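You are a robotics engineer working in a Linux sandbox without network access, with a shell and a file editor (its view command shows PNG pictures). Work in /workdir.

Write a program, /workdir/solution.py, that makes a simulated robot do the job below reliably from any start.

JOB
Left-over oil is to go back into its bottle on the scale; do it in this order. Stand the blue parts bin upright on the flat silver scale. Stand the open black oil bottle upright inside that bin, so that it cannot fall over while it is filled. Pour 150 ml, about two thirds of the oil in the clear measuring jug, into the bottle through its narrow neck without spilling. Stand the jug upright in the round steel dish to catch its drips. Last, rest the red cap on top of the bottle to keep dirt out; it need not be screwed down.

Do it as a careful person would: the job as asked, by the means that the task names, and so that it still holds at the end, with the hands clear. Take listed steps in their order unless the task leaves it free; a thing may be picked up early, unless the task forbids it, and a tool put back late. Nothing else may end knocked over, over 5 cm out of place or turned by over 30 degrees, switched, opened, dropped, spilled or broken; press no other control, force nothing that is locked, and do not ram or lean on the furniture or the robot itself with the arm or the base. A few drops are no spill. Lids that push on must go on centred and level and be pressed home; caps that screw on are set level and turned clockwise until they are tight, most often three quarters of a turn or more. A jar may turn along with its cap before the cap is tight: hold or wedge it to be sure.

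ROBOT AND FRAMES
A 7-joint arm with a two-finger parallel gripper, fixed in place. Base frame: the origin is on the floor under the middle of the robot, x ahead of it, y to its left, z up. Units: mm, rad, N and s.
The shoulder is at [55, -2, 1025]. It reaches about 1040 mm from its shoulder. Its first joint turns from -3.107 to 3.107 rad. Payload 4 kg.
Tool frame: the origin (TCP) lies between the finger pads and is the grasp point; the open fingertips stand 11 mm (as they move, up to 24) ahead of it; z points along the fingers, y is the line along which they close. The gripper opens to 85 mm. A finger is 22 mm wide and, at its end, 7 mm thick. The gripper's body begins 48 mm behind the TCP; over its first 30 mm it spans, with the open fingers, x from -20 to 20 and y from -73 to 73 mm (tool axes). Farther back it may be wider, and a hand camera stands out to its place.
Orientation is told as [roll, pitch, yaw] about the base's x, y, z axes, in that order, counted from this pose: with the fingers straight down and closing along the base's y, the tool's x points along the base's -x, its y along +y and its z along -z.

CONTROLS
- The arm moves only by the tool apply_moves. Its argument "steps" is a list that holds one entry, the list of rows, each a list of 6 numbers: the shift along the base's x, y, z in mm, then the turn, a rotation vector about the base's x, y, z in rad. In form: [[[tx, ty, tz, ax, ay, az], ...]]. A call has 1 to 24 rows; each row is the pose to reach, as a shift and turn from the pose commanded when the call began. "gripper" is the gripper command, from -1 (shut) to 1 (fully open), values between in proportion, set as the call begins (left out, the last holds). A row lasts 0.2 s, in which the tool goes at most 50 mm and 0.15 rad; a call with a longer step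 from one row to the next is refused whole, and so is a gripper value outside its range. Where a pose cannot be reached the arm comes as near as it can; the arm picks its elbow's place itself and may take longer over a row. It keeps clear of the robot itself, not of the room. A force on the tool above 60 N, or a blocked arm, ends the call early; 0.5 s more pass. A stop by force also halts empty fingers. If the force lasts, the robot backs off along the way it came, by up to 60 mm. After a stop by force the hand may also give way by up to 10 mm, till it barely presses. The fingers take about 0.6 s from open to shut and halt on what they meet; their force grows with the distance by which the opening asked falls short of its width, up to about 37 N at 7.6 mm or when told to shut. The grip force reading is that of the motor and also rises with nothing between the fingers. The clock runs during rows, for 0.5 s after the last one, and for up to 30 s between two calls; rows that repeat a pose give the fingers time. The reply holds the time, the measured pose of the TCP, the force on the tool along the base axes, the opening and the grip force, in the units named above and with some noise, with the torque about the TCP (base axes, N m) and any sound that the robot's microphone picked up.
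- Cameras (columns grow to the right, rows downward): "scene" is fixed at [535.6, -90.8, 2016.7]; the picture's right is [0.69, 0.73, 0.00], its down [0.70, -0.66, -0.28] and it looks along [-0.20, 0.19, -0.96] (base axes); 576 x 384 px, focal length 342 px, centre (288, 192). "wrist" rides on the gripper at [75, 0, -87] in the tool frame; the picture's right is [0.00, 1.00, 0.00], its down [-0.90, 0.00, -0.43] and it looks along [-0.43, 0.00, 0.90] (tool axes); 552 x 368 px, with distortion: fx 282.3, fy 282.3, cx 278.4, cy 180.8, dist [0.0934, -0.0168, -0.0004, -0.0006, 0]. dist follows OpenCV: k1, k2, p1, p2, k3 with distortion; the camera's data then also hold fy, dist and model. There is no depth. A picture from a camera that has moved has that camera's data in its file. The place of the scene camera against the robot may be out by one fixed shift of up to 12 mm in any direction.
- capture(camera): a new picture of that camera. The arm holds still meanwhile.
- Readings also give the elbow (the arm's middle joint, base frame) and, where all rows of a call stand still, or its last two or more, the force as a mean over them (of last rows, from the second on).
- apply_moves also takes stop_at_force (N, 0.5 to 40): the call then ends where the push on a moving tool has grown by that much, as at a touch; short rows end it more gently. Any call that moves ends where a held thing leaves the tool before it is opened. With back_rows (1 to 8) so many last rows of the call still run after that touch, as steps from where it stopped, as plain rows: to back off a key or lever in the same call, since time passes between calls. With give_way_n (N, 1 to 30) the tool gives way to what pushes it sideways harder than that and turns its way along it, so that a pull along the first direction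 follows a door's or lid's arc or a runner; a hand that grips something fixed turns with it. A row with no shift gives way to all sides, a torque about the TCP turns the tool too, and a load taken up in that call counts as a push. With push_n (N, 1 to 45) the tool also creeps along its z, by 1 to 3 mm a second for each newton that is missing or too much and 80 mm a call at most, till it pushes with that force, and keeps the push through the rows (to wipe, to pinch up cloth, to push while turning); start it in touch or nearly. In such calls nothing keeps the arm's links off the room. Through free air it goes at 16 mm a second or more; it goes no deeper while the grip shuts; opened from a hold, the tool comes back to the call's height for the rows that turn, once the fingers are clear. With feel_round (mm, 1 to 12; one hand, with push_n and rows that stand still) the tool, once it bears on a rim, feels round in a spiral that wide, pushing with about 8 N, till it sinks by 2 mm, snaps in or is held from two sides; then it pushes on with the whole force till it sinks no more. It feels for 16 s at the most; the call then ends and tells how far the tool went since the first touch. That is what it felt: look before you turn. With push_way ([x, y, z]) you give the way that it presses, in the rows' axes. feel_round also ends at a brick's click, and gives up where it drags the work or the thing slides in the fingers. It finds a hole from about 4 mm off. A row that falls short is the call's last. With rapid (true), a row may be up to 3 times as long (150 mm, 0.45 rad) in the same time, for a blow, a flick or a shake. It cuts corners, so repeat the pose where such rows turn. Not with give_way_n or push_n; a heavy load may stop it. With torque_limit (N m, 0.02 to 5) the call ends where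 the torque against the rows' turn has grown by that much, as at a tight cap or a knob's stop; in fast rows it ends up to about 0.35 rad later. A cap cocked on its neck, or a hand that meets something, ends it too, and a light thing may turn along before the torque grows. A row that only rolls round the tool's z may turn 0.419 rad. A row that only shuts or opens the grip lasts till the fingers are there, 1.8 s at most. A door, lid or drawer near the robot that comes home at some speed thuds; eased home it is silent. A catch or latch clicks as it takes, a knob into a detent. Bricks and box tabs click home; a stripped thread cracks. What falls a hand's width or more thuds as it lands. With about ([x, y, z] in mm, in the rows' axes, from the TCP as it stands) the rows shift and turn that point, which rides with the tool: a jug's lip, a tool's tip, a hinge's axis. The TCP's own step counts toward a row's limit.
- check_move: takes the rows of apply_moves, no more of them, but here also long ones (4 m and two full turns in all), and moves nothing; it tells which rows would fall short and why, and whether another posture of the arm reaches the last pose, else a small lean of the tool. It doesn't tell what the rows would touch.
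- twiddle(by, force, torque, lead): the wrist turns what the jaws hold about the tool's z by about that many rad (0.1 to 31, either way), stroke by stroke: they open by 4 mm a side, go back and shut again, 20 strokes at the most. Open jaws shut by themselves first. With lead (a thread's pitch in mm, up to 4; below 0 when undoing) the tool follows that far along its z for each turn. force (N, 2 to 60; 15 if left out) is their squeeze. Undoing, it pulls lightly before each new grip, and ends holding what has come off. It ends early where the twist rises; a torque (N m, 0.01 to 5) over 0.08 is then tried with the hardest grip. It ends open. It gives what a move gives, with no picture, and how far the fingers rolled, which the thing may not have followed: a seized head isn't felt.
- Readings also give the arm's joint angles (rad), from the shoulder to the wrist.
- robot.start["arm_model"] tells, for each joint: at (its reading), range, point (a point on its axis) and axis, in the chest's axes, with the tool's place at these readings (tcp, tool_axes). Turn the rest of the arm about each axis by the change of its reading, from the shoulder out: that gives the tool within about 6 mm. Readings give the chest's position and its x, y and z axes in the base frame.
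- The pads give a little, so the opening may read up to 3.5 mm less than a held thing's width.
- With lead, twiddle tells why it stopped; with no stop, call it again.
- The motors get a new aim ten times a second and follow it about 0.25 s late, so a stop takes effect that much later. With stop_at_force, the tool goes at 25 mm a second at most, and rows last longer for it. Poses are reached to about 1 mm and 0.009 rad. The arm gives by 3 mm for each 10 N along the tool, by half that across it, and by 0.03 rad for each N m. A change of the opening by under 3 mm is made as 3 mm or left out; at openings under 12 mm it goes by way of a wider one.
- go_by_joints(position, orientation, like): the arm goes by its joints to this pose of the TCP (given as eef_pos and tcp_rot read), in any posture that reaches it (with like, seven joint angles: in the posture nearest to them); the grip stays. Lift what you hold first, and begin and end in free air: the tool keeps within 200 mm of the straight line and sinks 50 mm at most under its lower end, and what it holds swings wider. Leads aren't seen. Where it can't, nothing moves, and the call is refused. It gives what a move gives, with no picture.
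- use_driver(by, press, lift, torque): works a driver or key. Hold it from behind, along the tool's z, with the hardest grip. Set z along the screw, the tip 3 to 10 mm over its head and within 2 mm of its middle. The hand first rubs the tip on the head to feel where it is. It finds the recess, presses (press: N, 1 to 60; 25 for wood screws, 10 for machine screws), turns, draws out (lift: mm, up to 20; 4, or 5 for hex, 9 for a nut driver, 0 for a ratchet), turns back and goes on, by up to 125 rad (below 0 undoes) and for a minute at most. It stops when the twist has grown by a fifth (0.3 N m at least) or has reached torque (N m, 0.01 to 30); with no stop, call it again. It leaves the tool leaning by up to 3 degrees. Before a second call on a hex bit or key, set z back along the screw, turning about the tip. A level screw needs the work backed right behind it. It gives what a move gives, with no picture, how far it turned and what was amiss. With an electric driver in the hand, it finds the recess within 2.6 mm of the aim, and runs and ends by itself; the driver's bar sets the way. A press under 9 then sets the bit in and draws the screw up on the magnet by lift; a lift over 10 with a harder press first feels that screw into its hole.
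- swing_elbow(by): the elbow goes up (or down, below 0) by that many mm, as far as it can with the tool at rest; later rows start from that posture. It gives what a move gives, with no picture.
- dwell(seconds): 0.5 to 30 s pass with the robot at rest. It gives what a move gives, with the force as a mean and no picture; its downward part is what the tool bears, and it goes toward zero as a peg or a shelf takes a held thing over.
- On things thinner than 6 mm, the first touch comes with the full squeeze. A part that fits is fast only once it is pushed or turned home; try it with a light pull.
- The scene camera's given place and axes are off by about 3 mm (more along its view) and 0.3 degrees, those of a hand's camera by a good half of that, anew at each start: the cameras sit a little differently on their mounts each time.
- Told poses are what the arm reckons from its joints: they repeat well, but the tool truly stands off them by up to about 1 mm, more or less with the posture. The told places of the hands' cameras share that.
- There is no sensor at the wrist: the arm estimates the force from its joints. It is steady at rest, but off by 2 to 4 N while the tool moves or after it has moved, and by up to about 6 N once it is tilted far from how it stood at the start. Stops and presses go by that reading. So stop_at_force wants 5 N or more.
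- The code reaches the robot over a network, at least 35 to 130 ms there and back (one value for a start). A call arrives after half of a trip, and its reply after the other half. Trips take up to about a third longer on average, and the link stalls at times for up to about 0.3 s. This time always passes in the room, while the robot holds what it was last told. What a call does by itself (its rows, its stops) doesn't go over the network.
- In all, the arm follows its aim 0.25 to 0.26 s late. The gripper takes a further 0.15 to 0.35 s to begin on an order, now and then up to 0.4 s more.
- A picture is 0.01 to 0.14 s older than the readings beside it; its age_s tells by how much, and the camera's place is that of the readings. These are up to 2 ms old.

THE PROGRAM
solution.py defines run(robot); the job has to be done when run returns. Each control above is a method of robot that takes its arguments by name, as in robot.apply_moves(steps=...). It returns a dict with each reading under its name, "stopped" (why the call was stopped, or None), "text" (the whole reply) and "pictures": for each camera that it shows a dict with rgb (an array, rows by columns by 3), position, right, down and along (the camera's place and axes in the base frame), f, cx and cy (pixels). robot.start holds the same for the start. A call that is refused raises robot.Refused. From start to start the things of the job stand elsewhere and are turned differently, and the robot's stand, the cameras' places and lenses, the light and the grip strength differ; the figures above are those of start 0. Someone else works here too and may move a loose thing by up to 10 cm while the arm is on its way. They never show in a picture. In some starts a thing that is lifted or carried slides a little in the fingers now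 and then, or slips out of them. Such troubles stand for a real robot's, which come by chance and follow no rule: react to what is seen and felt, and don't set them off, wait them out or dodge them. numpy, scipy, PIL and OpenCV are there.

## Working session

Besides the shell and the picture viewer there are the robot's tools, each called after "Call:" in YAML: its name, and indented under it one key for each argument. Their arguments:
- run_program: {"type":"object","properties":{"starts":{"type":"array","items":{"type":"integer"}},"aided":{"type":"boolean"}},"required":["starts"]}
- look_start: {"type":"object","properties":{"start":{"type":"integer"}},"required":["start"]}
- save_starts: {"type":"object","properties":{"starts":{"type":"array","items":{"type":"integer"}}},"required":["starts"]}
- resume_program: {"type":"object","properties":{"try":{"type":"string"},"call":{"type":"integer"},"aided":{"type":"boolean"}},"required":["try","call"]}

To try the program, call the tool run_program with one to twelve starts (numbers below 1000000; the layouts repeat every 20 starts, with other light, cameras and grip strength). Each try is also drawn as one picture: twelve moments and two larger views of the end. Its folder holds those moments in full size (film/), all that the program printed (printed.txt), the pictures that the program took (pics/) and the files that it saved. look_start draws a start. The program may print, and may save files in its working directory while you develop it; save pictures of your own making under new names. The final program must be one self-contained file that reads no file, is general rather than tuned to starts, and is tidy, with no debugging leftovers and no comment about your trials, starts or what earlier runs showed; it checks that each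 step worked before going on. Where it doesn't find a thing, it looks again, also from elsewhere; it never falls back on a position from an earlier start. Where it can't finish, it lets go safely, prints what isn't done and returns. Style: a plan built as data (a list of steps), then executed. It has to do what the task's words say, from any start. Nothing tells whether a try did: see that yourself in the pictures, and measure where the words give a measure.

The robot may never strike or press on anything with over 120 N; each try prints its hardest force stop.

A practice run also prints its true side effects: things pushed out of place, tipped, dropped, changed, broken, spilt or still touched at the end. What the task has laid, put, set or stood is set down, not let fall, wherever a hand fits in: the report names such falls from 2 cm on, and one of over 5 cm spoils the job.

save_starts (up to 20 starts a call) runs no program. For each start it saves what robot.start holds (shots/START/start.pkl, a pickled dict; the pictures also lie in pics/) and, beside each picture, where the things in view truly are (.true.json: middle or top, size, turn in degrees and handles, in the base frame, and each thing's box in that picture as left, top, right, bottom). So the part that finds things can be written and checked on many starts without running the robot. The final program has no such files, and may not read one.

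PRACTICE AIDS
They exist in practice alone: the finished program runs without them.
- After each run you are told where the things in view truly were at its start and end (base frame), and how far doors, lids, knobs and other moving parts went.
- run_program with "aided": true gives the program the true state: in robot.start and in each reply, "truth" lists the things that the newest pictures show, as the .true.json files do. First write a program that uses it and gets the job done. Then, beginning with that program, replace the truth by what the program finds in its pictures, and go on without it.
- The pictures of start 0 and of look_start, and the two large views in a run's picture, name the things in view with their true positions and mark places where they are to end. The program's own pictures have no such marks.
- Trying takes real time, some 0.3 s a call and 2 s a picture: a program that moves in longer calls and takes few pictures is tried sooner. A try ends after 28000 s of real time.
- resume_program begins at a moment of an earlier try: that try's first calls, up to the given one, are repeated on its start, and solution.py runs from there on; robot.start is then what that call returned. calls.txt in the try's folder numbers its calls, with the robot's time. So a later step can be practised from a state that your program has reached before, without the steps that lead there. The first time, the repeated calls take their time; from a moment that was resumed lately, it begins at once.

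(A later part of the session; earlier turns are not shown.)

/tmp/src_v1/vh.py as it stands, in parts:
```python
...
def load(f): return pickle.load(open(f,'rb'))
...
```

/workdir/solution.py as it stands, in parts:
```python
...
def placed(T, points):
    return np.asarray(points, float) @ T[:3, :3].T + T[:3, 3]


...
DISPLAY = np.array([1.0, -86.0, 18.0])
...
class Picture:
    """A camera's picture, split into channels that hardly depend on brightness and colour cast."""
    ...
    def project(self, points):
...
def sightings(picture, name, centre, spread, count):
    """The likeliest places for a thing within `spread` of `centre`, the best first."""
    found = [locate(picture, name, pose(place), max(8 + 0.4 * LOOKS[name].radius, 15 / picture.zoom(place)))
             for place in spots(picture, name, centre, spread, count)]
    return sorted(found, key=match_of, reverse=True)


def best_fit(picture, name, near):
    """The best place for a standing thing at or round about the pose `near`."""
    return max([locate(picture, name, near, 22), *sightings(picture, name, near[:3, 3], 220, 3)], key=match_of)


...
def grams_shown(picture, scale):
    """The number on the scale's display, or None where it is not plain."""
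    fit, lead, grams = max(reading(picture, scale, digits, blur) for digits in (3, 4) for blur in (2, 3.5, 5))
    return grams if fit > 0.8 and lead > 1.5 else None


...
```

```bash
cd /workdir && sed -n 1200,1626p solution.py
```

```text
            self.arm.grip(85)
        self.arm.move(*route[1:])
        return route[-2::-1]

    def note_look(self, useful):
        self.vain = [] if useful else [*self.vain[-2:], placed(self.arm.pose, CAMERA_AT)]
        return useful

    def levels(self, name):
        """The heights at which a thing may stand, the one it is thought to be at first."""
        levels = [self.things[name][2, 3]] if name in self.things and not fallen(self.things[name]) else []
        levels.append(BENCH)
        if name in HANDLING and HANDLING[name].target in self.things:
            levels.append((self.things[HANDLING[name].target] @ HANDLING[name].rests[0][0])[2, 3])
        return [z for i, z in enumerate(levels) if all(abs(z - other) > 6 for other in levels[:i])]

    def survey(self, _=None):
        """Learns where all the things stand."""
        picture, centre = self.scene_picture(), np.append(self.arm.model.shoulder[:2], BENCH)
        for name in LOOKS:
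            for fit in sightings(picture, name, centre, 950, 7)[:1]:
                if fit.match > LOOKS[name].sure:
                    self.things[name] = fit.pose
        for name in LOOKS:
            if name not in self.things:
                self.inspect(name)
        self.homes = dict(self.things)

    def knows_all(self, _):
        return set(self.things) == set(LOOKS)

    def shows_elsewhere(self, picture, name):
        """Whether a picture shows a thing well away from its place, which is then corrected."""
        T = self.things[name]
        best = best_fit(picture, name, T)
        if level_distance(best.pose, T) < 25 or best.match < LOOKS[name].sure:
            return False
        if best.match < locate(picture, name, T, 20).match + 0.1:
            return False
        self.things[name] = best.pose
        return True

    def keep_track(self):
        """Follows the things that stand free on the bench with the scene camera; gives those that were moved."""
        picture = self.scene_picture()
        stacked = [name for name in HANDLING if name != self.held and self.covers(name)]
        hidden = {self.held, *stacked}.union(*(BENEATH[name] for name in stacked))
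        return [name for name in LOOKS if name not in hidden and self.shows_elsewhere(picture, name)]

    def check_unmoved(self, name):
        if name in self.keep_track():
            raise Trouble(f"the {name} is no longer where it was")

    def covers(self, name):
        """Whether a thing stands on or in its target, be it only in part."""
        target = HANDLING[name].target
        outline = placed(at_height(self.things[name], self.things[target][2, 3]), skin(name)[:, :3])
        return gap(outline, {target: self.things[target]}).min() < 2

    def likely_places(self, name):
        """Where a thing was last, then wherever else the cameras show it as the hand roams over the bench."""
        levels = self.levels(name)
        if name in self.things:
            yield from [self.things[name]] * 3
        middle = np.mean([T[:2, 3] for T in self.things.values()] or [(500, 0)], 0)
        for swing, reach in ((0, 450), (0.7, 450), (-0.7, 450), (0, 700), (0.6, 700), (-0.6, 700)):
            lookout = turn(Z, math.atan2(middle[1], middle[0]) + swing) @ (reach, 0, BENCH)
            try:
                self.view(lookout, "the bench", (480,))
            except NoWay:
                continue
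            scene, wrist = self.scene_picture(), self.wrist_picture()
            for level in levels:
                yield from glimpse(wrist, name, np.append(lookout[:2], level), 450)
                yield from glimpse(scene, name, np.append(self.arm.model.shoulder[:2], level), 950)

    def look_down(self, name, near, dislike=lambda T: 0):
        """The pose of a thing at or near a given one, as seen from above; None if it is not there."""
        self.things[name] = near
        try:
            self.view(top_of(name, near), f"the {name}", dislike=dislike)
        except NoWay:
            return None
        fit = best_stance(self.wrist_picture(), name, near, self.levels(name))
        if not self.note_look(fit.match > LOOKS[name].sure):
            return None
        return fit.pose if level_distance(near, fit.pose) < 40 else self.look_down(name, fit.pose, dislike)

    def inspect(self, name):
        """Finds a thing's pose with the wrist camera."""
        last = dict(self.things)
        for near in self.likely_places(name):
            found = self.look_down(name, near)
            self.things = dict(last)
            if found is not None:
                self.things[name] = found
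                return
        raise Trouble(f"did not find the {name}")

    def pinpoint(self, name):
        """Finds a thing's pose from two sides, so that the camera's slight offset on its mount drops out."""
        self.inspect(name)
        first, side = self.things[name], self.arm.pose[:3, 1]
        looks = (self.look_down(name, first, lambda T: 10 * max(0, 0.4 + T[:3, 1] @ side)) for _ in range(3))
        second = next((T for T in looks if T is not None), first)
        if level_distance(first, second) > 15:
            raise Trouble(f"the {name} did not stay in its place")
        a, b, u, v = (complex(*p[:2]) for p in (first[:3, 3], second[:3, 3], side, self.arm.pose[:3, 1]))
        middle = (a * v - b * u) / (v - u) if abs(v - u) > 1 else (a + b) / 2
        self.things[name] = pose((middle.real, middle.imag, first[2, 3]), first[:3, :3])

    def check_place(self, name):
        """Makes sure at a glance that a thing is still in its place. A doubt that proved idle is not raised again."""
        picture, T = self.wrist_picture(), self.things[name]
        if self.shows_elsewhere(picture, name):
            raise Trouble(f"the {name} has been moved")
        there = locate(picture, name, T, 12)
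        if there.match < 0.6 * LOOKS[name].sure or level_distance(there.pose, T) > 15:
            doubted, self.doubts[name] = self.doubts.get(name), T
            if doubted is None or level_distance(doubted, T) > 6:
                raise Trouble(f"the {name} does not seem to be where it was")

    # ---- picking and placing

    def carry(self, name, grip, start, goal, rim):
        """The best way to bring a held thing from the tool pose `start` over a rim of some height to a goal."""
        if not workable(goal @ grip):
            return Option(math.inf, [], goal)
        balls, here, ways = self.load(name, grip), start @ inverse(grip), []
        lowest = max(here[2, 3], rim + HOVER)
        for height in sorted({lowest, max(lowest, BENCH + 190), max(lowest, BENCH + 285)}):
            route = [self.arm.model.drawn_in(at_height(here, height) @ grip, 718), at_height(goal, height) @ grip,
                     at_height(goal, rim + HOVER) @ grip]
            crowded = crowding(route, balls, self.others(name))
            cost = crowded + (height - lowest) / 100 + 0.3 * apart(here, goal)[1]
            ways.append(Option(cost, [start, *route, goal @ grip], goal))
            if not crowded:
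                break
        best = min(ways, key=lambda o: o.cost)
        best.cost += crowding(best.route[-2:], balls, self.others(name, *BENEATH[name]))
        return best

    def carries(self, name, grip, start):
        """Ways to carry a held thing to its place."""
        how, options = HANDLING[name], []
        target = self.things[how.target]
        for rest, cost in how.rests:
            way = self.carry(name, grip, start, target @ rest, top_of(how.target, target)[2])
            options.append(Option(way.cost + cost, way.route, rest))
        return options

    def returns(self, name, grip, start):
        """Ways to carry a held thing back to where it stood on the bench, as near upright as the grip allows."""
        home, upright = self.homes[name], (start @ inverse(grip))[2, 2]
        ways = [self.carry(name, grip, start, home @ stance, BENCH + 20) for stance in HANDLING[name].stances]
        return [Option(way.cost + 20 * (upright - way.choice[2, 2]) + self.hard_to_right(name, way.choice),
                       way.route, way.choice) for way in ways if way.route]

    def hard_to_right(self, name, T):
        """Cost of reaching a thing on its side from the end that is to be its top."""
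        if abs(T[2, 2]) > 0.5:
            return 0
        tool = pose(T[:3, 3], tool_axes(math.atan2(-T[1, 2], -T[0, 2]), 0.95))
        crowded = crowding([drawn_back(tool, 190), tool], hand_balls(HANDLING[name].opening), self.others(name))
        return min(crowded, 10) + 6 * max(0, T[:3, 2] @ self.arm.model.outward(tool))

    def pours(self, name, grip, start):
        """Ways to carry the jug from the tool pose `start` to the bottle and tilt it there."""
        mouth, balls, options = placed(self.things["bottle"], MOUTH), self.load(name, grip), []
        for yaw in all_round(24):
            poses = [pouring_pose(mouth, yaw, tilt) @ grip for tilt in np.radians([0, 20, 40, 55, 70, 84])]
            route = [start, at_height(start, max(start[2, 3], poses[0][2, 3])), poses[0],
                     jug_over(mouth, yaw, HOVER) @ grip, *poses]
            cost = crowding(route[1:], balls, self.others(name, "bottle")) + apart(start, poses[0])[1]
            options.append(Option(cost, route, yaw))
        return options

    def approach(self, name, onward):
        """Brings the open fingers round a thing, in a grip that suits the moves that `onward` offers."""
        how, start, options = HANDLING[name], self.things[name], []
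        for grip, cost in how.grips:
            T = start @ grip
            hover = drawn_back(T, how.standoffs[0])
            route = [self.arm.model.perch(hover), hover, T]
            cost += crowding(route, hand_balls(how.opening), self.others(name))
            cost += crowding(route[:2], hand_balls(how.opening), {name: start})
            if cost < 100 and workable(T):
                options += [Option(cost + o.cost, route + o.route, grip)
                            for o in onward(name, how.loaded(grip), shifted(T, Z * LIFT))]
        grip = self.choose(options, f"take the {name}").choice
        self.arm.grip(how.opening)
        for standoff in how.standoffs:
            self.arm.move(drawn_back(start @ grip, standoff))
            self.way_out = [drawn_back(start @ grip, how.standoffs[0])]
            self.check_place(name)
        self.arm.move(drawn_back(start @ grip, 45), speed=90)
        self.arm.move(start @ grip, speed=25, stop_at_force=12.0)
        return grip

    def pick(self, name, onward):
        how = HANDLING[name]
        self.pinpoint(name)
        if fallen(self.things[name]) and onward != self.returns:
            raise Trouble(f"the {name} has fallen over")
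        if not self.covers(name) and not fallen(self.things[name]):
            self.homes[name] = at_height(righted(self.things[name]), BENCH)
        grip = self.approach(name, onward)
        self.arm.grip(how.squeeze)
        self.held, self.grip, self.slid, self.way_out = name, how.loaded(grip), 0.0, []
        self.check_grip()
        self.arm.move(shifted(self.arm.pose, Z * LIFT), speed=40)
        self.check_grip()

    def holding(self):
        least, most = HANDLING[self.held].thickness
        return least < self.arm.width < most

    def check_grip(self):
        if not self.holding():
            raise Trouble(f"the fingers do not hold the {self.held}")

    def lower(self, goal, above=HOVER):
        """Lowers the held thing from some height over a pose till it touches; gives how much too high it then is."""
        self.arm.move(shifted(goal @ self.grip, Z * above), speed=25, stop_at_force=12.0)
        touched = self.arm.touch_down(above + 10)
        self.check_grip()
        if not touched:
            raise Trouble(f"the {self.held} met nothing beneath it")
        return self.carried()[2, 3] - goal[2, 3]

    def seat(self, goal):
        """Feels for the place at which a snug thing slips over the rim beneath it, lifting it between the tries."""
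        first = height = self.lower(goal)
        for shift in HONEYCOMB[1:]:
            if height < max(12, first - 8):
                return
            self.arm.move(shifted(self.arm.pose, Z * 6), speed=40)
            height = self.lower(shifted(goal, shift), first + 5)
        raise Trouble(f"the {self.held} did not go home")

    def put(self, name):
        """Carries the held thing to its place, lowers it till it stands, and lets go."""
        how = HANDLING[name]
        self.check_unmoved(how.target)
        best = self.choose(self.carries(name, self.grip, self.arm.pose), f"carry the {name}")
        self.arm.move(*best.route[1:-1], speed=130)
        self.check_grip()
        self.check_unmoved(how.target)
        goal = self.things[how.target] @ best.choice
        (self.seat if how.snug else self.lower)(goal)
        self.release(at_height(self.carried(), goal[2, 3]))

    def release(self, where):
        self.things[self.held] = where if fallen(where) else righted(where)
        self.arm.grip(HANDLING[self.held].opening)
        self.held, self.way_out = None, [drawn_back(self.arm.pose, 70)]

    def let_go(self, _=None):
        """Sets a held thing back on the bench, notes where one has slipped out, and takes the hand clear."""
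        name = self.held
        if name and self.holding():
            self.arm.move(shifted(self.arm.pose, Z * 15), speed=40)
            best = self.choose(self.returns(name, self.grip, self.arm.pose), f"put the {name} back")
            self.arm.move(*best.route[1:-1], speed=130)
            self.lower(best.choice)
        if name:
            self.release(at_height(self.carried(), BENCH))
        self.back_out()

    def is_clear(self, _):
        return not self.held and self.arm.pose[2, 3] > FREE_AIR - 10

    def transfer(self, name):
        """Brings a thing to its place. One that lies badly on its target, or has fallen over, is first set aside."""
        target = HANDLING[name].target
        if self.held == name:
            way = self.view(top_of(target, self.things[target]), f"the {target}")
            self.check_place(target)
            self.arm.move(*way)
        else:
            for _ in range(4):
                if self.covers(name) or fallen(self.things[name]):
                    self.pick(name, self.returns)
                    self.let_go()
            self.keep_track()
            self.pinpoint(target)
            self.pick(name, self.carries)
        self.put(name)

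    def in_place(self, name):
        """Whether a thing stands upright where it belongs."""
        how = HANDLING[name]
        self.inspect(name)
        T, target = self.things[name], self.things[how.target]
        return T[2, 2] > UPRIGHT and any(level_distance(T, goal) < how.leeway and abs(T[2, 3] - goal[2, 3]) < 6
                                         for goal in (target @ rest for rest, _ in how.rests))

    def on_scale(self, name):
        """Whether a thing is in its place and the scale shows its weight."""
        if not self.in_place(name):
            return False
        self.weights[name] = self.weigh()
        return self.weights[name] > self.weights.get(HANDLING[name].target, 0) + 50

    # ---- pouring

    def weigh(self):
        """Reads the scale, from further places where the display is not plain."""
        for _ in range(4):
            way = self.view(placed(self.things["scale"], DISPLAY), "the display", range(220, 470, 40))
            grams = grams_shown(self.wrist_picture(), self.things["scale"])
            self.note_look(grams is not None)
            self.arm.move(*way)
            if grams is not None:
                return grams
        raise Trouble("could not read the scale")

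    def tap_bottle(self, yaw):
        """Touches the mouth lightly with the jug's foot. That tells how far the jug has slid, and wakes the scale."""
        mouth = placed(self.things["bottle"], MOUTH)
        self.arm.move(jug_over(mouth, yaw, HOVER) @ self.grip, speed=90)
        slid = self.lower(jug_over(mouth, yaw, 0))
        self.grip, self.slid = pose(Z * slid) @ self.grip, self.slid + slid
        self.arm.move(jug_over(mouth, yaw, HOVER) @ self.grip, speed=90)

    def tilt_jug(self, yaw, tilts, drift, new_drift):
        """Takes the jug through tilts, one a row, and makes up for how far its lip has drifted."""
        mouth, drifts = placed(self.things["bottle"], MOUTH), np.linspace(drift, new_drift, len(tilts) + 1)[1:]
        self.arm.follow([pouring_pose(mouth, yaw, t) @ pose(-by) @ self.grip for t, by in zip(tilts, drifts)])

    def bring_jug(self):
        """Holds the jug ready by the mouth and gives the way it faces. An awkward posture calls for a new grip."""
        bearable = 10 if self.held else 40
        if not self.held:
            self.keep_track()
            self.pinpoint("bottle")
            self.pinpoint("dish")
            self.pick("jug", self.pours)
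        best, _ = self.cheapest(self.pours("jug", self.grip, self.arm.pose), "pour", least=bearable)
        self.arm.move(*best.route[1:3], speed=130)
        self.tap_bottle(best.choice)
        return best.choice

    def pour_portion(self, yaw):
        """Tilts the jug further than before: briskly till the oil nears the lip, then slowly and with an eye on it."""
        dry, tilt, due = next_portion(self.stock, self.poured)
        lip, slow = LipWatch(self.arm, self.grip), np.append(ramp(dry, tilt, 0.04), [tilt] * 15)
        self.arm.move(pouring_pose(placed(self.things["bottle"], MOUTH), yaw, 0) @ self.grip, speed=90)
        self.unweighed = None, 0
        try:
            self.tilt_jug(yaw, ramp(0, dry, 0.28), lip.drift, lip.drift)
            for tilts in np.array_split(slow, len(slow) // 5):
                self.tilt_jug(yaw, tilts, *lip.look())
            self.unweighed = tilt, due
        finally:
            self.tilt_jug(yaw, ramp(math.acos(min(1, self.carried()[2, 2])), 0, 0.3), lip.drift, lip.drift)
        self.tap_bottle(yaw)

    def weigh_oil(self):
        (tilt, due), poured = self.unweighed, self.weigh() - self.weights["bottle"]
        if not 0.3 * due - 8 < poured - self.poured < OIL_TO_POUR + 50:
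            raise Trouble("the scale does not show the oil that was poured")
        self.poured, self.unweighed = poured, None
        if tilt:
            self.stock = poured + np.interp(tilt, TILTS, OIL_HELD)

    def pour(self, name):
        """Pours in portions and weighs after each. A jug that has slid far is set down and taken anew."""
        while not self.poured_enough(name):
            if self.stock and self.stock - self.poured < OIL_MARGIN:
                raise Trouble("the jug is empty")
            yaw = self.bring_jug()
            if self.slid < SLIDE_LIMIT and not self.unweighed:
                self.pour_portion(yaw)
            if self.unweighed:
                self.weigh_oil()
            if self.slid >= SLIDE_LIMIT:
                self.let_go()

    def poured_enough(self, _):
        return self.poured >= OIL_TO_POUR - OIL_MARGIN


# ---------------------------------------------------------------- the plan

class Step(NamedTuple):
    words: str
    thing: str
    do: Callable
    worked: Callable


PLAN = [
    Step("find the things", None, Job.survey, Job.knows_all),
    Step("stand the bin on the scale", "bin", Job.transfer, Job.on_scale),
    Step("stand the bottle in the bin", "bottle", Job.transfer, Job.on_scale),
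    Step("pour 150 ml of oil into the bottle", "jug", Job.pour, Job.poured_enough),
    Step("stand the jug in the dish", "jug", Job.transfer, Job.in_place),
    Step("rest the cap on the bottle", "cap", Job.transfer, Job.in_place),
]
WITHDRAW = Step("let go and take the hand clear", None, Job.let_go, Job.is_clear)
ATTEMPTS = 10


def carry_out(job, step, mishaps):
    """Tries a step till its check passes; tells whether it did."""
    for attempt in range(ATTEMPTS):
        try:
            if attempt:
                job.let_go()
            step.do(job, step.thing)
            if step.worked(job, step.thing):
                return True
            print(f"Could not yet {step.words}: its check failed.")
        except mishaps as mishap:
            print(f"Could not yet {step.words}: {mishap}.")
    return False


def run(robot):
    job, left = Job(robot), list(PLAN)
    mishaps = (Trouble, robot.Refused)
    while left and carry_out(job, left[0], mishaps):
        left.pop(0)
    carry_out(job, WITHDRAW, mishaps)
    print(f"Poured {job.poured / OIL_DENSITY:.0f} ml by the scale.")
    print("Not done: " + "; ".join(step.words for step in left) + "." if left else "All steps are done.")
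```

View /workdir/runs/041_start612340/film.png

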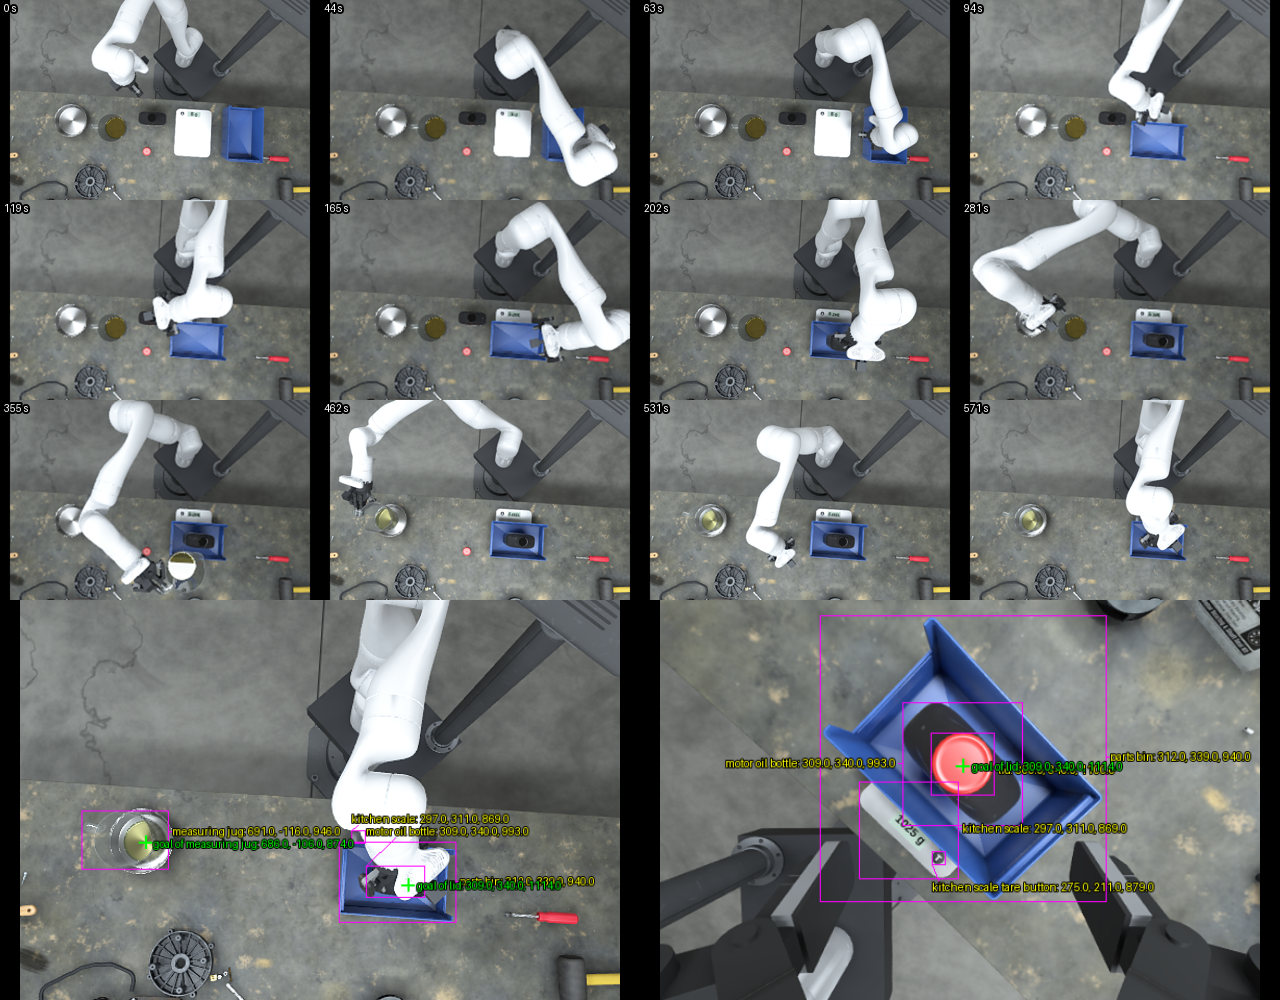

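```bash
cd /workdir/runs && grep -n "left the tool" -B8 -A6 041_start612340/calls.txt | cut -c1-260; echo; head -5 041_start159084/calls.txt | cut -c1-300; cat ../src/x17.py; ls 041_start159084 041_start159084/pics | head -40
```

```text
1 0.1 s capture
2 7.8 s capture
3 12.1 s apply_moves
4 16.2 s go_by_joints
5 17.4 s apply_moves
from PIL import Image, ImageDraw
import glob, sys
r,a,b,cols=sys.argv[1],int(sys.argv[2]),int(sys.argv[3]),int(sys.argv[4])
fs=[f for f in sorted(glob.glob(r+'/pics/*wrist.png')) if a<=int(f.split('/')[-1][:3])<=b]
W,H=414,276
M=Image.new('RGB',(W*cols,H*-(-len(fs)//cols)))
for i,f in enumerate(fs):
    im=Image.open(f).convert('RGB').resize((W,H),Image.LANCZOS); ImageDraw.Draw(im).text((4,4),f.split('/')[-1][:3],fill='yellow'); M.paste(im,(i%cols*W,i//cols*H))
M.save('/tmp/m.png')
041_start159084:
calls.txt
film
film.png
pics
printed.txt
solution.py

041_start159084/pics:
000_scene.json
000_scene.png
000_wrist.json
000_wrist.png
001_scene.json
001_scene.png
002_scene.json
002_scene.png
007_wrist.json
007_wrist.png
012_wrist.json
012_wrist.png
017_wrist.json
017_wrist.png
022_wrist.json
022_wrist.png
028_wrist.json
028_wrist.png
035_scene.json
035_scene.png
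040_scene.json
040_scene.png
052_wrist.json
052_wrist.png
057_wrist.json
057_wrist.png
059_scene.json
059_scene.png
063_wrist.json
063_wrist.png
068_wrist.json
```

View /workdir/runs/041_start159084/film.png

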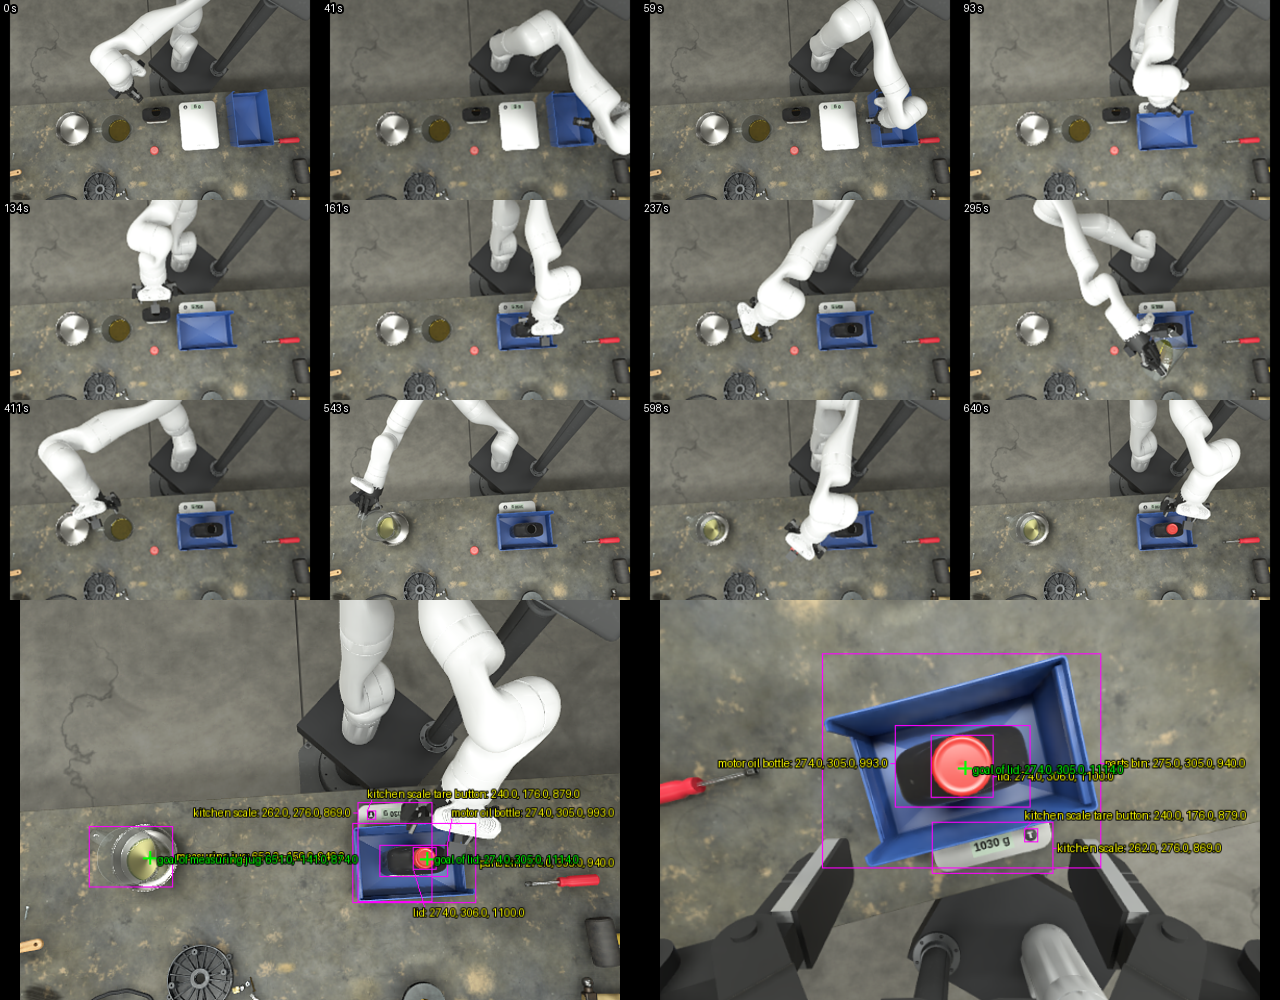

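```bash
cd /workdir/src && cat x3.py x26.py x27.py | head -80; cat z_dev.py; cat ../runs/041_start159084/pics/007_wrist.json | head -40
```

```text
exec(open('/workdir/src/vh.py').read())
ims=[]
for f in sys.argv[2:]:
    d=load(f); im=np.ascontiguousarray(d['pic']['rgb'][:,:,::-1]); cv2.putText(im,f.split('start')[-1],(3,14),0,0.5,(0,255,255),1); ims.append(im)
cv2.imwrite('/tmp/m.png',tile(ims,int(sys.argv[1])))
exec(open('/workdir/src/vh.py').read())
out=[]
for f in sorted(glob.glob('/workdir/runs/0[34][890]_*/p*_near_cap.pkl'),key=lambda f:(f[:26],int(f.split('/p')[-1].split('_')[0]))):
    d=load(f); T=d['scene']['cap']
    if T[2,2]>-.5: continue
    P=Picture(d['pic'],finger_blocks(d['pose'],d['width'])); r=locate(P,'cap',T,12); sight=top_of('cap',T)-P.eye
    F=refine(P,'cap',T,[sliding(X),sliding(Y),sliding(unit(sight)/2)]); out.append(f"{r.match:.2f}/{match(P,'cap',F):.2f}/{(F-T)[2,3]:.0f}@{np.linalg.norm(sight):.0f}")
print(*out)
exec(open('/workdir/src/vh.py').read())
S=[];W=[]
for f in sorted(glob.glob('/workdir/runs/03[789]*/p*.pkl')):
    d=load(f); tr=[t for t in d['truth'] or [] if t['name']=='lid']
    if not tr or tr[0]['tilt']!=90 or tr[0]['centre'][2]>890 or d['held'] or 'near' in f: continue
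    c=np.array([*tr[0]['centre'][:2],860]); sc=f.endswith('_s.pkl'); P=Picture(d['pic'],[] if sc else finger_blocks(d['pose'],d['width']))
    if sc!=(sys.argv[1]=='a'): continue
    g=glimpse(P,'cap',np.array([55,0,860.]) if sc else c,950 if sc else 450); S.append(round(np.linalg.norm(g[0][:2,3]-c[:2])) if g else f[14:-4].replace('start','') if not sc else None)
print(S)


# ======== development only
import pickle, time as _time
np.set_printoptions(suppress=True, linewidth=200)
NAMES = {'bin': 'parts bin', 'bottle': 'motor oil bottle', 'jug': 'measuring jug', 'cap': 'lid', 'scale': 'kitchen scale', 'dish': 'steel parts dish'}
def log(*a):
    with open('log.txt', 'a') as f: print(*a, file=f)
def true_poses(truth):
    raw = {t['name']: t for t in truth or []}; out = {}
    for k, n in NAMES.items():
        if n in raw:
            t = raw[n]; T = standing(t['centre'][0], t['centre'][1], t['foot_top_z'][0], math.radians(t['yaw']))
            out[k] = T @ pose((-14, 0, 0)) if k == 'jug' else T
    if 'scale' not in out and 'kitchen scale pan' in raw:
        t = raw['kitchen scale pan']; out['scale'] = standing(*t['top'][:2], 860, math.radians(t['yaw'])) @ pose((0, -18, 0))
    if 'dish' not in out and 'dish' in raw: out['dish'] = standing(*raw['dish']['top'][:2], 860, 0)
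    return out
class Dev: n = 0; T = {}; job = None; label = 'x'; raw = {}; touched = set(); clock = 0
def _wrap(cls, name, before=None, after=None):
    f = getattr(cls, name)
    def g(s, *a, **k):
        if before: before(s, *a)
        r = f(s, *a, **k)
        if after: after(s, r, *a)
        return r
    setattr(cls, name, g)
def _capture(s, camera):
    rep = s.robot.capture(camera=camera); Dev.n += 1; j = Dev.job; now = true_poses(rep.get('truth')); Dev.raw = {t['name']: t for t in rep.get('truth') or []}
    if j.held: Dev.touched.add(j.held)
    for k, T in now.items():
        if k in Dev.T and k not in Dev.touched and level_distance(T, Dev.T[k]) > 5: log('MOVED', Dev.n, Dev.label, k, (T - Dev.T[k])[:3, 3].round(0), round(math.degrees(yaw_of(T) - yaw_of(Dev.T[k]))), 'tcp', s.pose[:3, 3].round(0), 'at', T[:3, 3].round(0), 't', rep.get('clock'))
    Dev.T.update(now)
    pickle.dump(dict(pic=rep['pictures'][camera], pose=s.pose, joints=s.joints, width=s.width, truth=rep.get('truth'), all=dict(Dev.T), scene=dict(j.things), held=j.held, grip=j.grip), open(f'p{Dev.n:02d}_{Dev.label}{"_s" if camera == "scene" else ""}.pkl', 'wb'))
    return rep['pictures'][camera]
Arm.capture = _capture
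def _err(name, T):
    if name not in Dev.T: return ''
    G = Dev.T[name]; p = LOOKS[name].period or 1e-9
    return f"{(T - G)[:3, 3].round(1)} {math.degrees((yaw_of(T) - yaw_of(G) + p / 2) % p - p / 2):.1f}"
def _label(l): Dev.label = l
def _init(s, r, robot): Dev.job = s; Dev.T = true_poses(robot.start.get('truth'))
_wrap(Job, '__init__', after=_init)
_wrap(Job, 'survey', lambda s, *a: _label('survey'))
_wrap(Job, 'look_down', lambda s, n, *a: _label('find_' + n), lambda s, r, n, *a: log('look', Dev.n, n, r is not None, Dev.m, r is not None and _err(n, r), 'LEAN' if r is not None and r[2, 2] < .999 else ''))
_wrap(Job, 'pinpoint', after=lambda s, r, n: log('pinpoint', n, _err(n, s.things[n])))
_wrap(Job, 'check_place', lambda s, n: _label('near_' + n), lambda s, r, n: log('near', Dev.n, n, Dev.m))
_wrap(Job, 'keep_track', lambda s: _label('track'), lambda s, r: r and log('TRACK', Dev.n, [(n, _err(n, s.things[n])) for n in r]))
_wrap(Job, 'weigh', lambda s: _label('read'), lambda s, r: log('weigh', r, s.unweighed and s.unweighed[0] and round(math.degrees(s.unweighed[0]), 1) or ''))
_wrap(Job, 'lower', after=lambda s, r, *a: log('touch', s.held, round(r, 1)))
_wrap(Arm, 'jump', after=lambda s, r, T, q: r or log('REFUSED', T[:3, 3].round(0), s.joints, q.round(2)))
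_wrap(Job, 'let_go', lambda s, *a: s.held and log('RECOVER', s.held, s.arm.width, s.arm.pose[:3, 3].round(0)))
_best_fit, _best_stance, _reading = best_fit, best_stance, grams_shown
def best_fit(*a): r = _best_fit(*a); Dev.m = round(float(r.match), 2); return r
def best_stance(*a): r = _best_stance(*a); Dev.m = round(float(r.match), 2); return r
def grams_shown(p, S):
    r = max(reading(p, S, d, b) for d in (3, 4) for b in (2, 3.5, 5)); log('ocr', Dev.n, round(float(r[0]), 2), round(float(r[1]), 2), r[2]); return _reading(p, S)
_held_fit = held_fit
def held_fit(*a): r = _held_fit(*a); Dev.hm = r.match; return r
def _lip(s, r):
    j = Dev.job; t = Dev.raw.get(NAMES['jug'])
    if t:
        C = inverse(j.carried()); e = placed(C, t['centre']) - [14, 0, 72.5]; h = placed(C, t['handles'][0]) - [94.6, 0, 80]
        true = np.array([e[1] + (e[1] - h[1]) * 86 / 80, e[2]]); log('lip', Dev.n, round(float(Dev.hm), 2), s.drift[1:].round(0), true.round(0), t['tilt'])
        Dev.lips.append([Dev.hm, *(s.drift[1:] - true), *true, *(r[0][1:] - true)])
Dev.lips = []
def _portion(s, r, yaw):
    L = np.array(Dev.lips); Dev.lips = []
    if len(L): log('pouring', 'm', L[:, 0].min().round(2), 'err', np.abs(L[:, 1:3]).max(0).round(), 'true', np.abs(L[:, 3:5]).max(0).round(), 'lag', np.abs(L[1:, 5:]).max(0).round())
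_wrap(LipWatch, 'look', after=_lip); _wrap(LipWatch, '__init__', lambda s, *a: _label('held')); _wrap(Job, 'pour_portion', after=_portion)
{"position": [253.8, 277.3, 1249.8], "right": [-0.4968, -0.8678, -0.0028], "down": [-0.8643, 0.4945, 0.0923], "along": [-0.0787, 0.0483, -0.9957], "f": 282.3, "cx": 278.4, "cy": 180.8, "fy": 282.3, "dist": [0.0934, -0.0168, -0.0004, -0.0006, 0], "model": "radial", "age_s": 0.088}
```

```bash
cd /workdir/src && cat vh.py && cat > x28.py <<'EOF'
"""Display crops in all wrist pictures of a set of runs, with what the OCR reads."""
import sys, glob, json, re, math
import numpy as np, cv2
sys.path.insert(0, '/workdir')
from solution import *
from PIL import Image
rows = []
for r in sorted(glob.glob(f'/workdir/runs/{sys.argv[1]}_*')):
    def pic(f):
        d = json.load(open(f[:-4] + '.json')); d['rgb'] = np.array(Image.open(f).convert('RGB')); return Picture(d)
    P = pic(r + '/pics/000_scene.png')
    S = sightings(P, 'scale', np.array([55, 0, 860.]), 950, 7)
    P = pic(sorted(glob.glob(r + '/pics/*_wrist.png'))[1]); S = best_fit(P, 'scale', S[0].pose).pose
    crops, txt = [], []
    for f in sorted(glob.glob(r + '/pics/*_wrist.png'))[2:]:
        P = pic(f); px = P.project(placed(S, DISPLAY))
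        if not (30 < px[0] < 520 and 20 < px[1] < 340): continue
        g = grams_shown(P, S)
        if g is None: continue
        across, up = np.arange(-34, 34, .6), np.arange(13, -13, -.6)
        pixels = P.project(placed(S, DISPLAY + across[:, None] * X + up[:, None, None] * Y))
        c = cv2.remap(P.rgb, pixels.astype(np.float32), None, cv2.INTER_CUBIC).clip(0, 255).astype(np.uint8)
        txt.append((f.split('/')[-1][:3], g))
        if not crops or txt[-1][1] != txt[-2][1]: crops.append(c)
    print(r.split('start')[-1], ' '.join(f'{a}:{b}' for a, b in txt))
    lab = np.zeros_like(crops[0]); cv2.putText(lab, r.split('start')[-1], (3, 26), 0, 0.6, (255, 255, 0), 1)
    rows.append([lab] + crops)
n = max(map(len, rows))
Image.fromarray(np.vstack([np.hstack(r + [0 * r[0]] * (n - len(r))) for r in rows])).save('/tmp/m.png')
EOF
export OMP_NUM_THREADS=1; time python3 x28.py 041
```

```text
# vision harness
import sys, glob, pickle, json, time
exec(''.join(open('/workdir/src/'+f).read() for f in ('a_core.py','b_things.py','c_aided.py')))
exec(open('/workdir/src/c_vision.py').read())
try: exec(open('/workdir/src/c_vision2.py').read())
except FileNotFoundError: pass
exec(open('/workdir/src/c_ocr.py').read())
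log=lambda *a:None
def load(f): return pickle.load(open(f,'rb'))
def tile(ims,cols):
    h=max(i.shape[0] for i in ims); w=max(i.shape[1] for i in ims); rows=(len(ims)+cols-1)//cols
    M=np.zeros((rows*h,cols*w,3),np.uint8)
    for k,i in enumerate(ims): M[k//cols*h:k//cols*h+i.shape[0],k%cols*w:k%cols*w+i.shape[1]]=i
    return M
def overlay(P,name,T,size=460,label='',T2=None):
    S=strokes_of(name,T,P); px=np.vstack([P.normals(T,s)[0] for s in S]); px=np.clip(px,0,np.array(P.rgb.shape[1::-1]))
    c=(px.min(0)+px.max(0))/2; k=size/((px.max(0)-px.min(0)).max()*1.12+12)
    M=np.array([[k,0,size/2-k*c[0]],[0,k,size/2-k*c[1]]])
    im=np.clip(cv2.warpAffine((P.rgb*(0.6+0.4*P.open[...,None]))[:,:,::-1],M,(size,size),flags=cv2.INTER_CUBIC),0,255).astype(np.uint8).copy()
    for TT,col in((T,(0,255,0)),(T2,(255,0,255))):
      if TT is not None:
        for s in strokes_of(name,TT,P):
            p,n=P.normals(TT,s); p=p*k+M[:,2]
            for a,b in zip(p,n):
                if abs(a).max()<5000: cv2.circle(im,tuple(np.round(a*8).astype(int).tolist()),8,col,-1,cv2.LINE_AA,3)
    cv2.putText(im,label,(3,12),0,0.42,(0,255,255),1); return im
level_distance=lambda A,B: np.linalg.norm(A[:2,3]-B[:2,3])
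159084 057:342 072:342 084:342 110:884 189:940 282:1030
264786 057:342 078:342 084:342 109:880 188:940 225:1021
330462 056:342 072:342 077:342 083:342 108:886 187:943 226:1030
48221 056:342 072:342 077:342 083:342 109:881 188:939 227:1022
517368 057:342 078:342 084:342 110:881 190:940 229:1021
612340 057:342 072:342 078:342 084:342 105:342 110:342 115:342 140:881 217:942 255:1019
702645 057:342 072:342 078:342 084:342 111:876 192:940 229:1016
83449 057:342 072:342 084:342 110:881 189:941 227:1020
871903 057:342 072:342 084:342 110:881 189:942 226:1020
945127 057:342 078:342 084:342 111:881 192:941 230:1020
real	0m24.835s
user	0m24.379s
sys	0m0.183s
```

View /tmp/m.png

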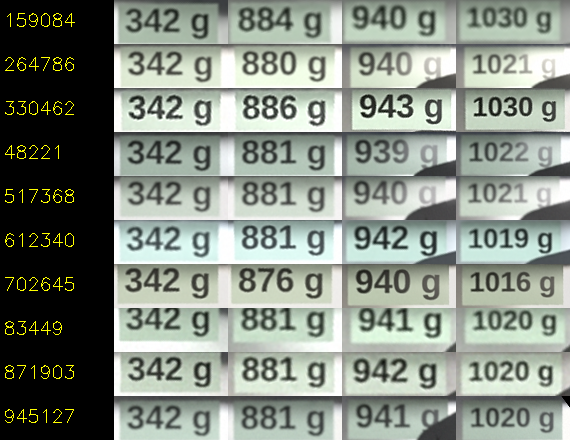

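```bash
cd /workdir/runs && ls 041_start330462/film && cat > ../src/x29.py <<'EOF'
import sys, glob
from PIL import Image, ImageDraw
rs = sorted(glob.glob(f'/workdir/runs/{sys.argv[1]}_*'))
side = sys.argv[2]
W, H, cols = 480, 320, 4
M = Image.new('RGB', (W * cols, H * -(-len(rs) // cols)))
for i, r in enumerate(rs):
    im = Image.open(r + '/film.png').convert('RGB').crop((660, 600, 1260, 1000) if side == 'w' else (20, 600, 620, 1000)).resize((W, H), Image.LANCZOS)
    ImageDraw.Draw(im).text((4, 4), r.split('start')[-1], fill='white'); M.paste(im, (i % cols * W, i // cols * H))
M.save('/tmp/m.png')
EOF
python3 ../src/x29.py 041 w
```

```text
00_0s.png
01_29s.png
02_67s.png
03_88s.png
04_108s.png
05_136s.png
06_183s.png
07_244s.png
08_307s.png
09_383s.png
10_487s.png
11_511s.png
```

View /tmp/m.png

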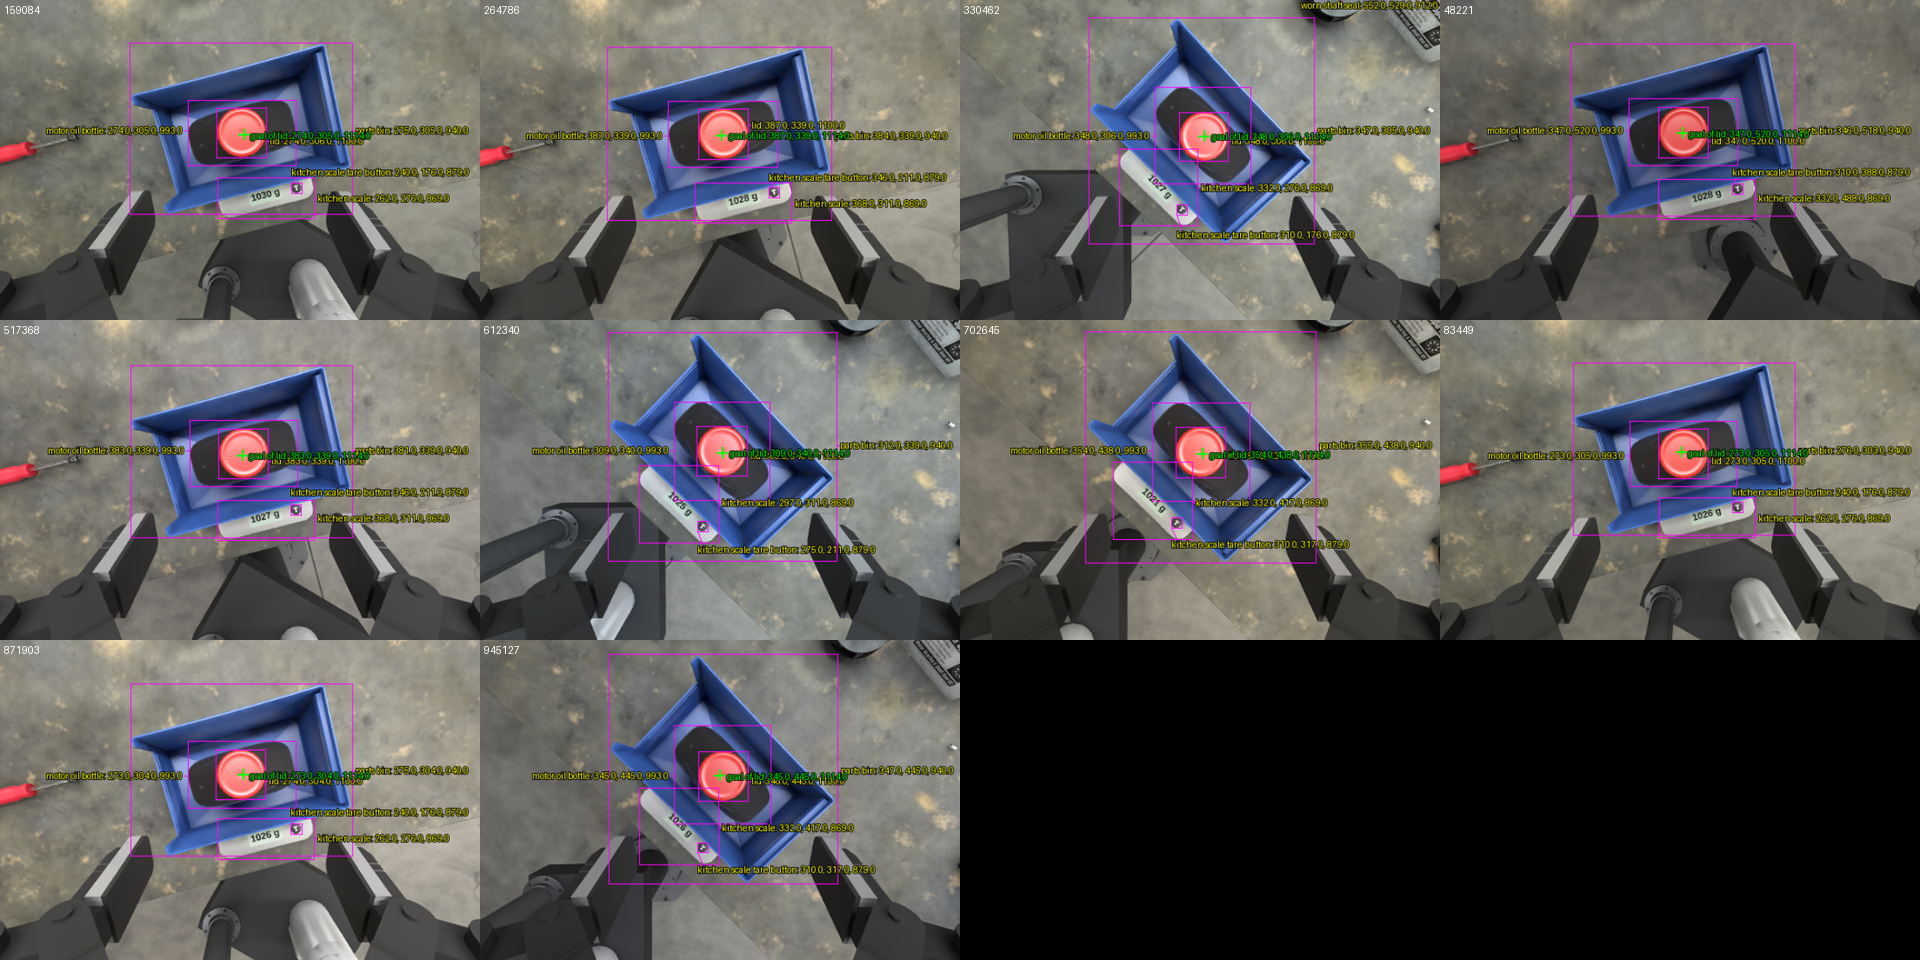

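```bash
cd /workdir/runs && sed -n 76,122p 041_start612340/calls.txt | tr '\n' ';'; echo; ls 041_start612340/pics | grep png | tr '\n' ' '; echo; ls 041_start945127/pics | grep png | tr '\n' ' '; echo; ls 041_start83449/pics | grep png | tr '\n' ' '; python3 ../src/x17.py 041_start612340 78 122 4
```

```text
76 154.2 s apply_moves;77 154.3 s capture;78 155.8 s apply_moves;79 164.6 s go_by_joints;80 165.7 s apply_moves;81 165.8 s capture;82 167.5 s apply_moves;83 169.2 s go_by_joints;84 170.4 s apply_moves;85 170.4 s capture;86 172.0 s apply_moves;87 178.2 s go_by_joints;88 179.3 s apply_moves;89 179.3 s capture;90 181.0 s apply_moves;91 184.9 s go_by_joints;92 186.4 s apply_moves;93 187.4 s apply_moves;94 187.4 s capture;95 189.2 s apply_moves;96 191.8 s apply_moves;97 194.1 s apply_moves;98 195.9 s apply_moves;99 195.9 s capture;100 198.6 s apply_moves;101 201.2 s apply_moves;102 202.1 s apply_moves;103 202.2 s capture;104 207.2 s apply_moves;105 210.7 s apply_moves;106 215.5 s apply_moves;107 217.9 s apply_moves;108 219.5 s apply_moves;109 220.4 s apply_moves;110 222.4 s go_by_joints;111 223.5 s apply_moves;112 223.6 s capture;113 226.3 s apply_moves;114 229.5 s go_by_joints;115 231.7 s apply_moves;116 231.7 s capture;117 233.9 s apply_moves;118 234.0 s capture;119 236.9 s go_by_joints;120 238.0 s apply_moves;121 238.1 s capture;122 239.6 s apply_moves;
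000_scene.png 000_wrist.png 001_scene.png 002_scene.png 007_wrist.png 012_wrist.png 017_wrist.png 022_wrist.png 028_wrist.png 035_scene.png 040_scene.png 052_wrist.png 057_wrist.png 059_scene.png 062_wrist.png 068_wrist.png 072_wrist.png 078_wrist.png 084_wrist.png 093_scene.png 096_wrist.png 101_wrist.png 105_wrist.png 110_wrist.png 115_wrist.png 121_scene.png 125_scene.png 135_wrist.png 140_wrist.png 142_scene.png 145_wrist.png 150_wrist.png 154_wrist.png 159_wrist.png 163_wrist.png 168_wrist.png 173_wrist.png 176_wrist.png 188_wrist.png 191_wrist.png 194_wrist.png 196_wrist.png 198_wrist.png 200_wrist.png 202_wrist.png 204_wrist.png 206_wrist.png 208_wrist.png 217_wrist.png 227_wrist.png 231_wrist.png 233_wrist.png 235_wrist.png 237_wrist.png 239_wrist.png 241_wrist.png 243_wrist.png 245_wrist.png 255_wrist.png 262_wrist.png 266_scene.png 270_scene.png 279_wrist.png 280_scene.png 284_wrist.png 288_wrist.png 292_wrist.png 297_wrist.png 302_wrist.png 304_wrist.png 309_scene.png 313_scene.png 338_wrist.png 
000_scene.png 000_wrist.png 001_scene.png 002_scene.png 007_wrist.png 012_wrist.png 017_wrist.png 022_wrist.png 028_wrist.png 035_scene.png 040_scene.png 052_wrist.png 057_wrist.png 059_scene.png 062_wrist.png 068_wrist.png 073_wrist.png 078_wrist.png 084_wrist.png 090_scene.png 094_scene.png 106_wrist.png 111_wrist.png 113_scene.png 116_wrist.png 121_wrist.png 125_wrist.png 130_wrist.png 135_wrist.png 140_wrist.png 146_wrist.png 148_wrist.png 161_wrist.png 164_wrist.png 167_wrist.png 169_wrist.png 171_wrist.png 173_wrist.png 175_wrist.png 177_wrist.png 179_wrist.png 181_wrist.png 192_wrist.png 202_wrist.png 205_wrist.png 207_wrist.png 209_wrist.png 211_wrist.png 213_wrist.png 215_wrist.png 218_wrist.png 220_wrist.png 230_wrist.png 243_scene.png 247_wrist.png 251_wrist.png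 256_wrist.png 260_wrist.png 266_wrist.png 268_wrist.png 273_scene.png 277_scene.png 286_wrist.png 287_scene.png 291_wrist.png 295_wrist.png 299_wrist.png 304_wrist.png 309_wrist.png 311_wrist.png 316_scene.png 320_scene.png 329_wrist.png 
000_scene.png 000_wrist.png 001_scene.png 002_scene.png 007_wrist.png 012_wrist.png 017_wrist.png 022_wrist.png 028_wrist.png 035_scene.png 040_scene.png 052_wrist.png 057_wrist.png 059_scene.png 063_wrist.png 068_wrist.png 072_wrist.png 078_wrist.png 084_wrist.png 090_scene.png 094_scene.png 105_wrist.png 110_wrist.png 112_scene.png 115_wrist.png 120_wrist.png 124_wrist.png 129_wrist.png 133_wrist.png 138_wrist.png 144_wrist.png 146_wrist.png 159_wrist.png 162_wrist.png 164_wrist.png 166_wrist.png 168_wrist.png 171_wrist.png 173_wrist.png 175_wrist.png 177_wrist.png 179_wrist.png 189_wrist.png 199_wrist.png 203_wrist.png 205_wrist.png 207_wrist.png 209_wrist.png 211_wrist.png 213_wrist.png 215_wrist.png 217_wrist.png 227_wrist.png 234_wrist.png 238_scene.png 242_scene.png 251_wrist.png 252_scene.png 256_wrist.png 260_wrist.png 264_wrist.png 269_wrist.png 274_wrist.png 276_wrist.png 282_scene.png 286_scene.png 294_wrist.png 
```

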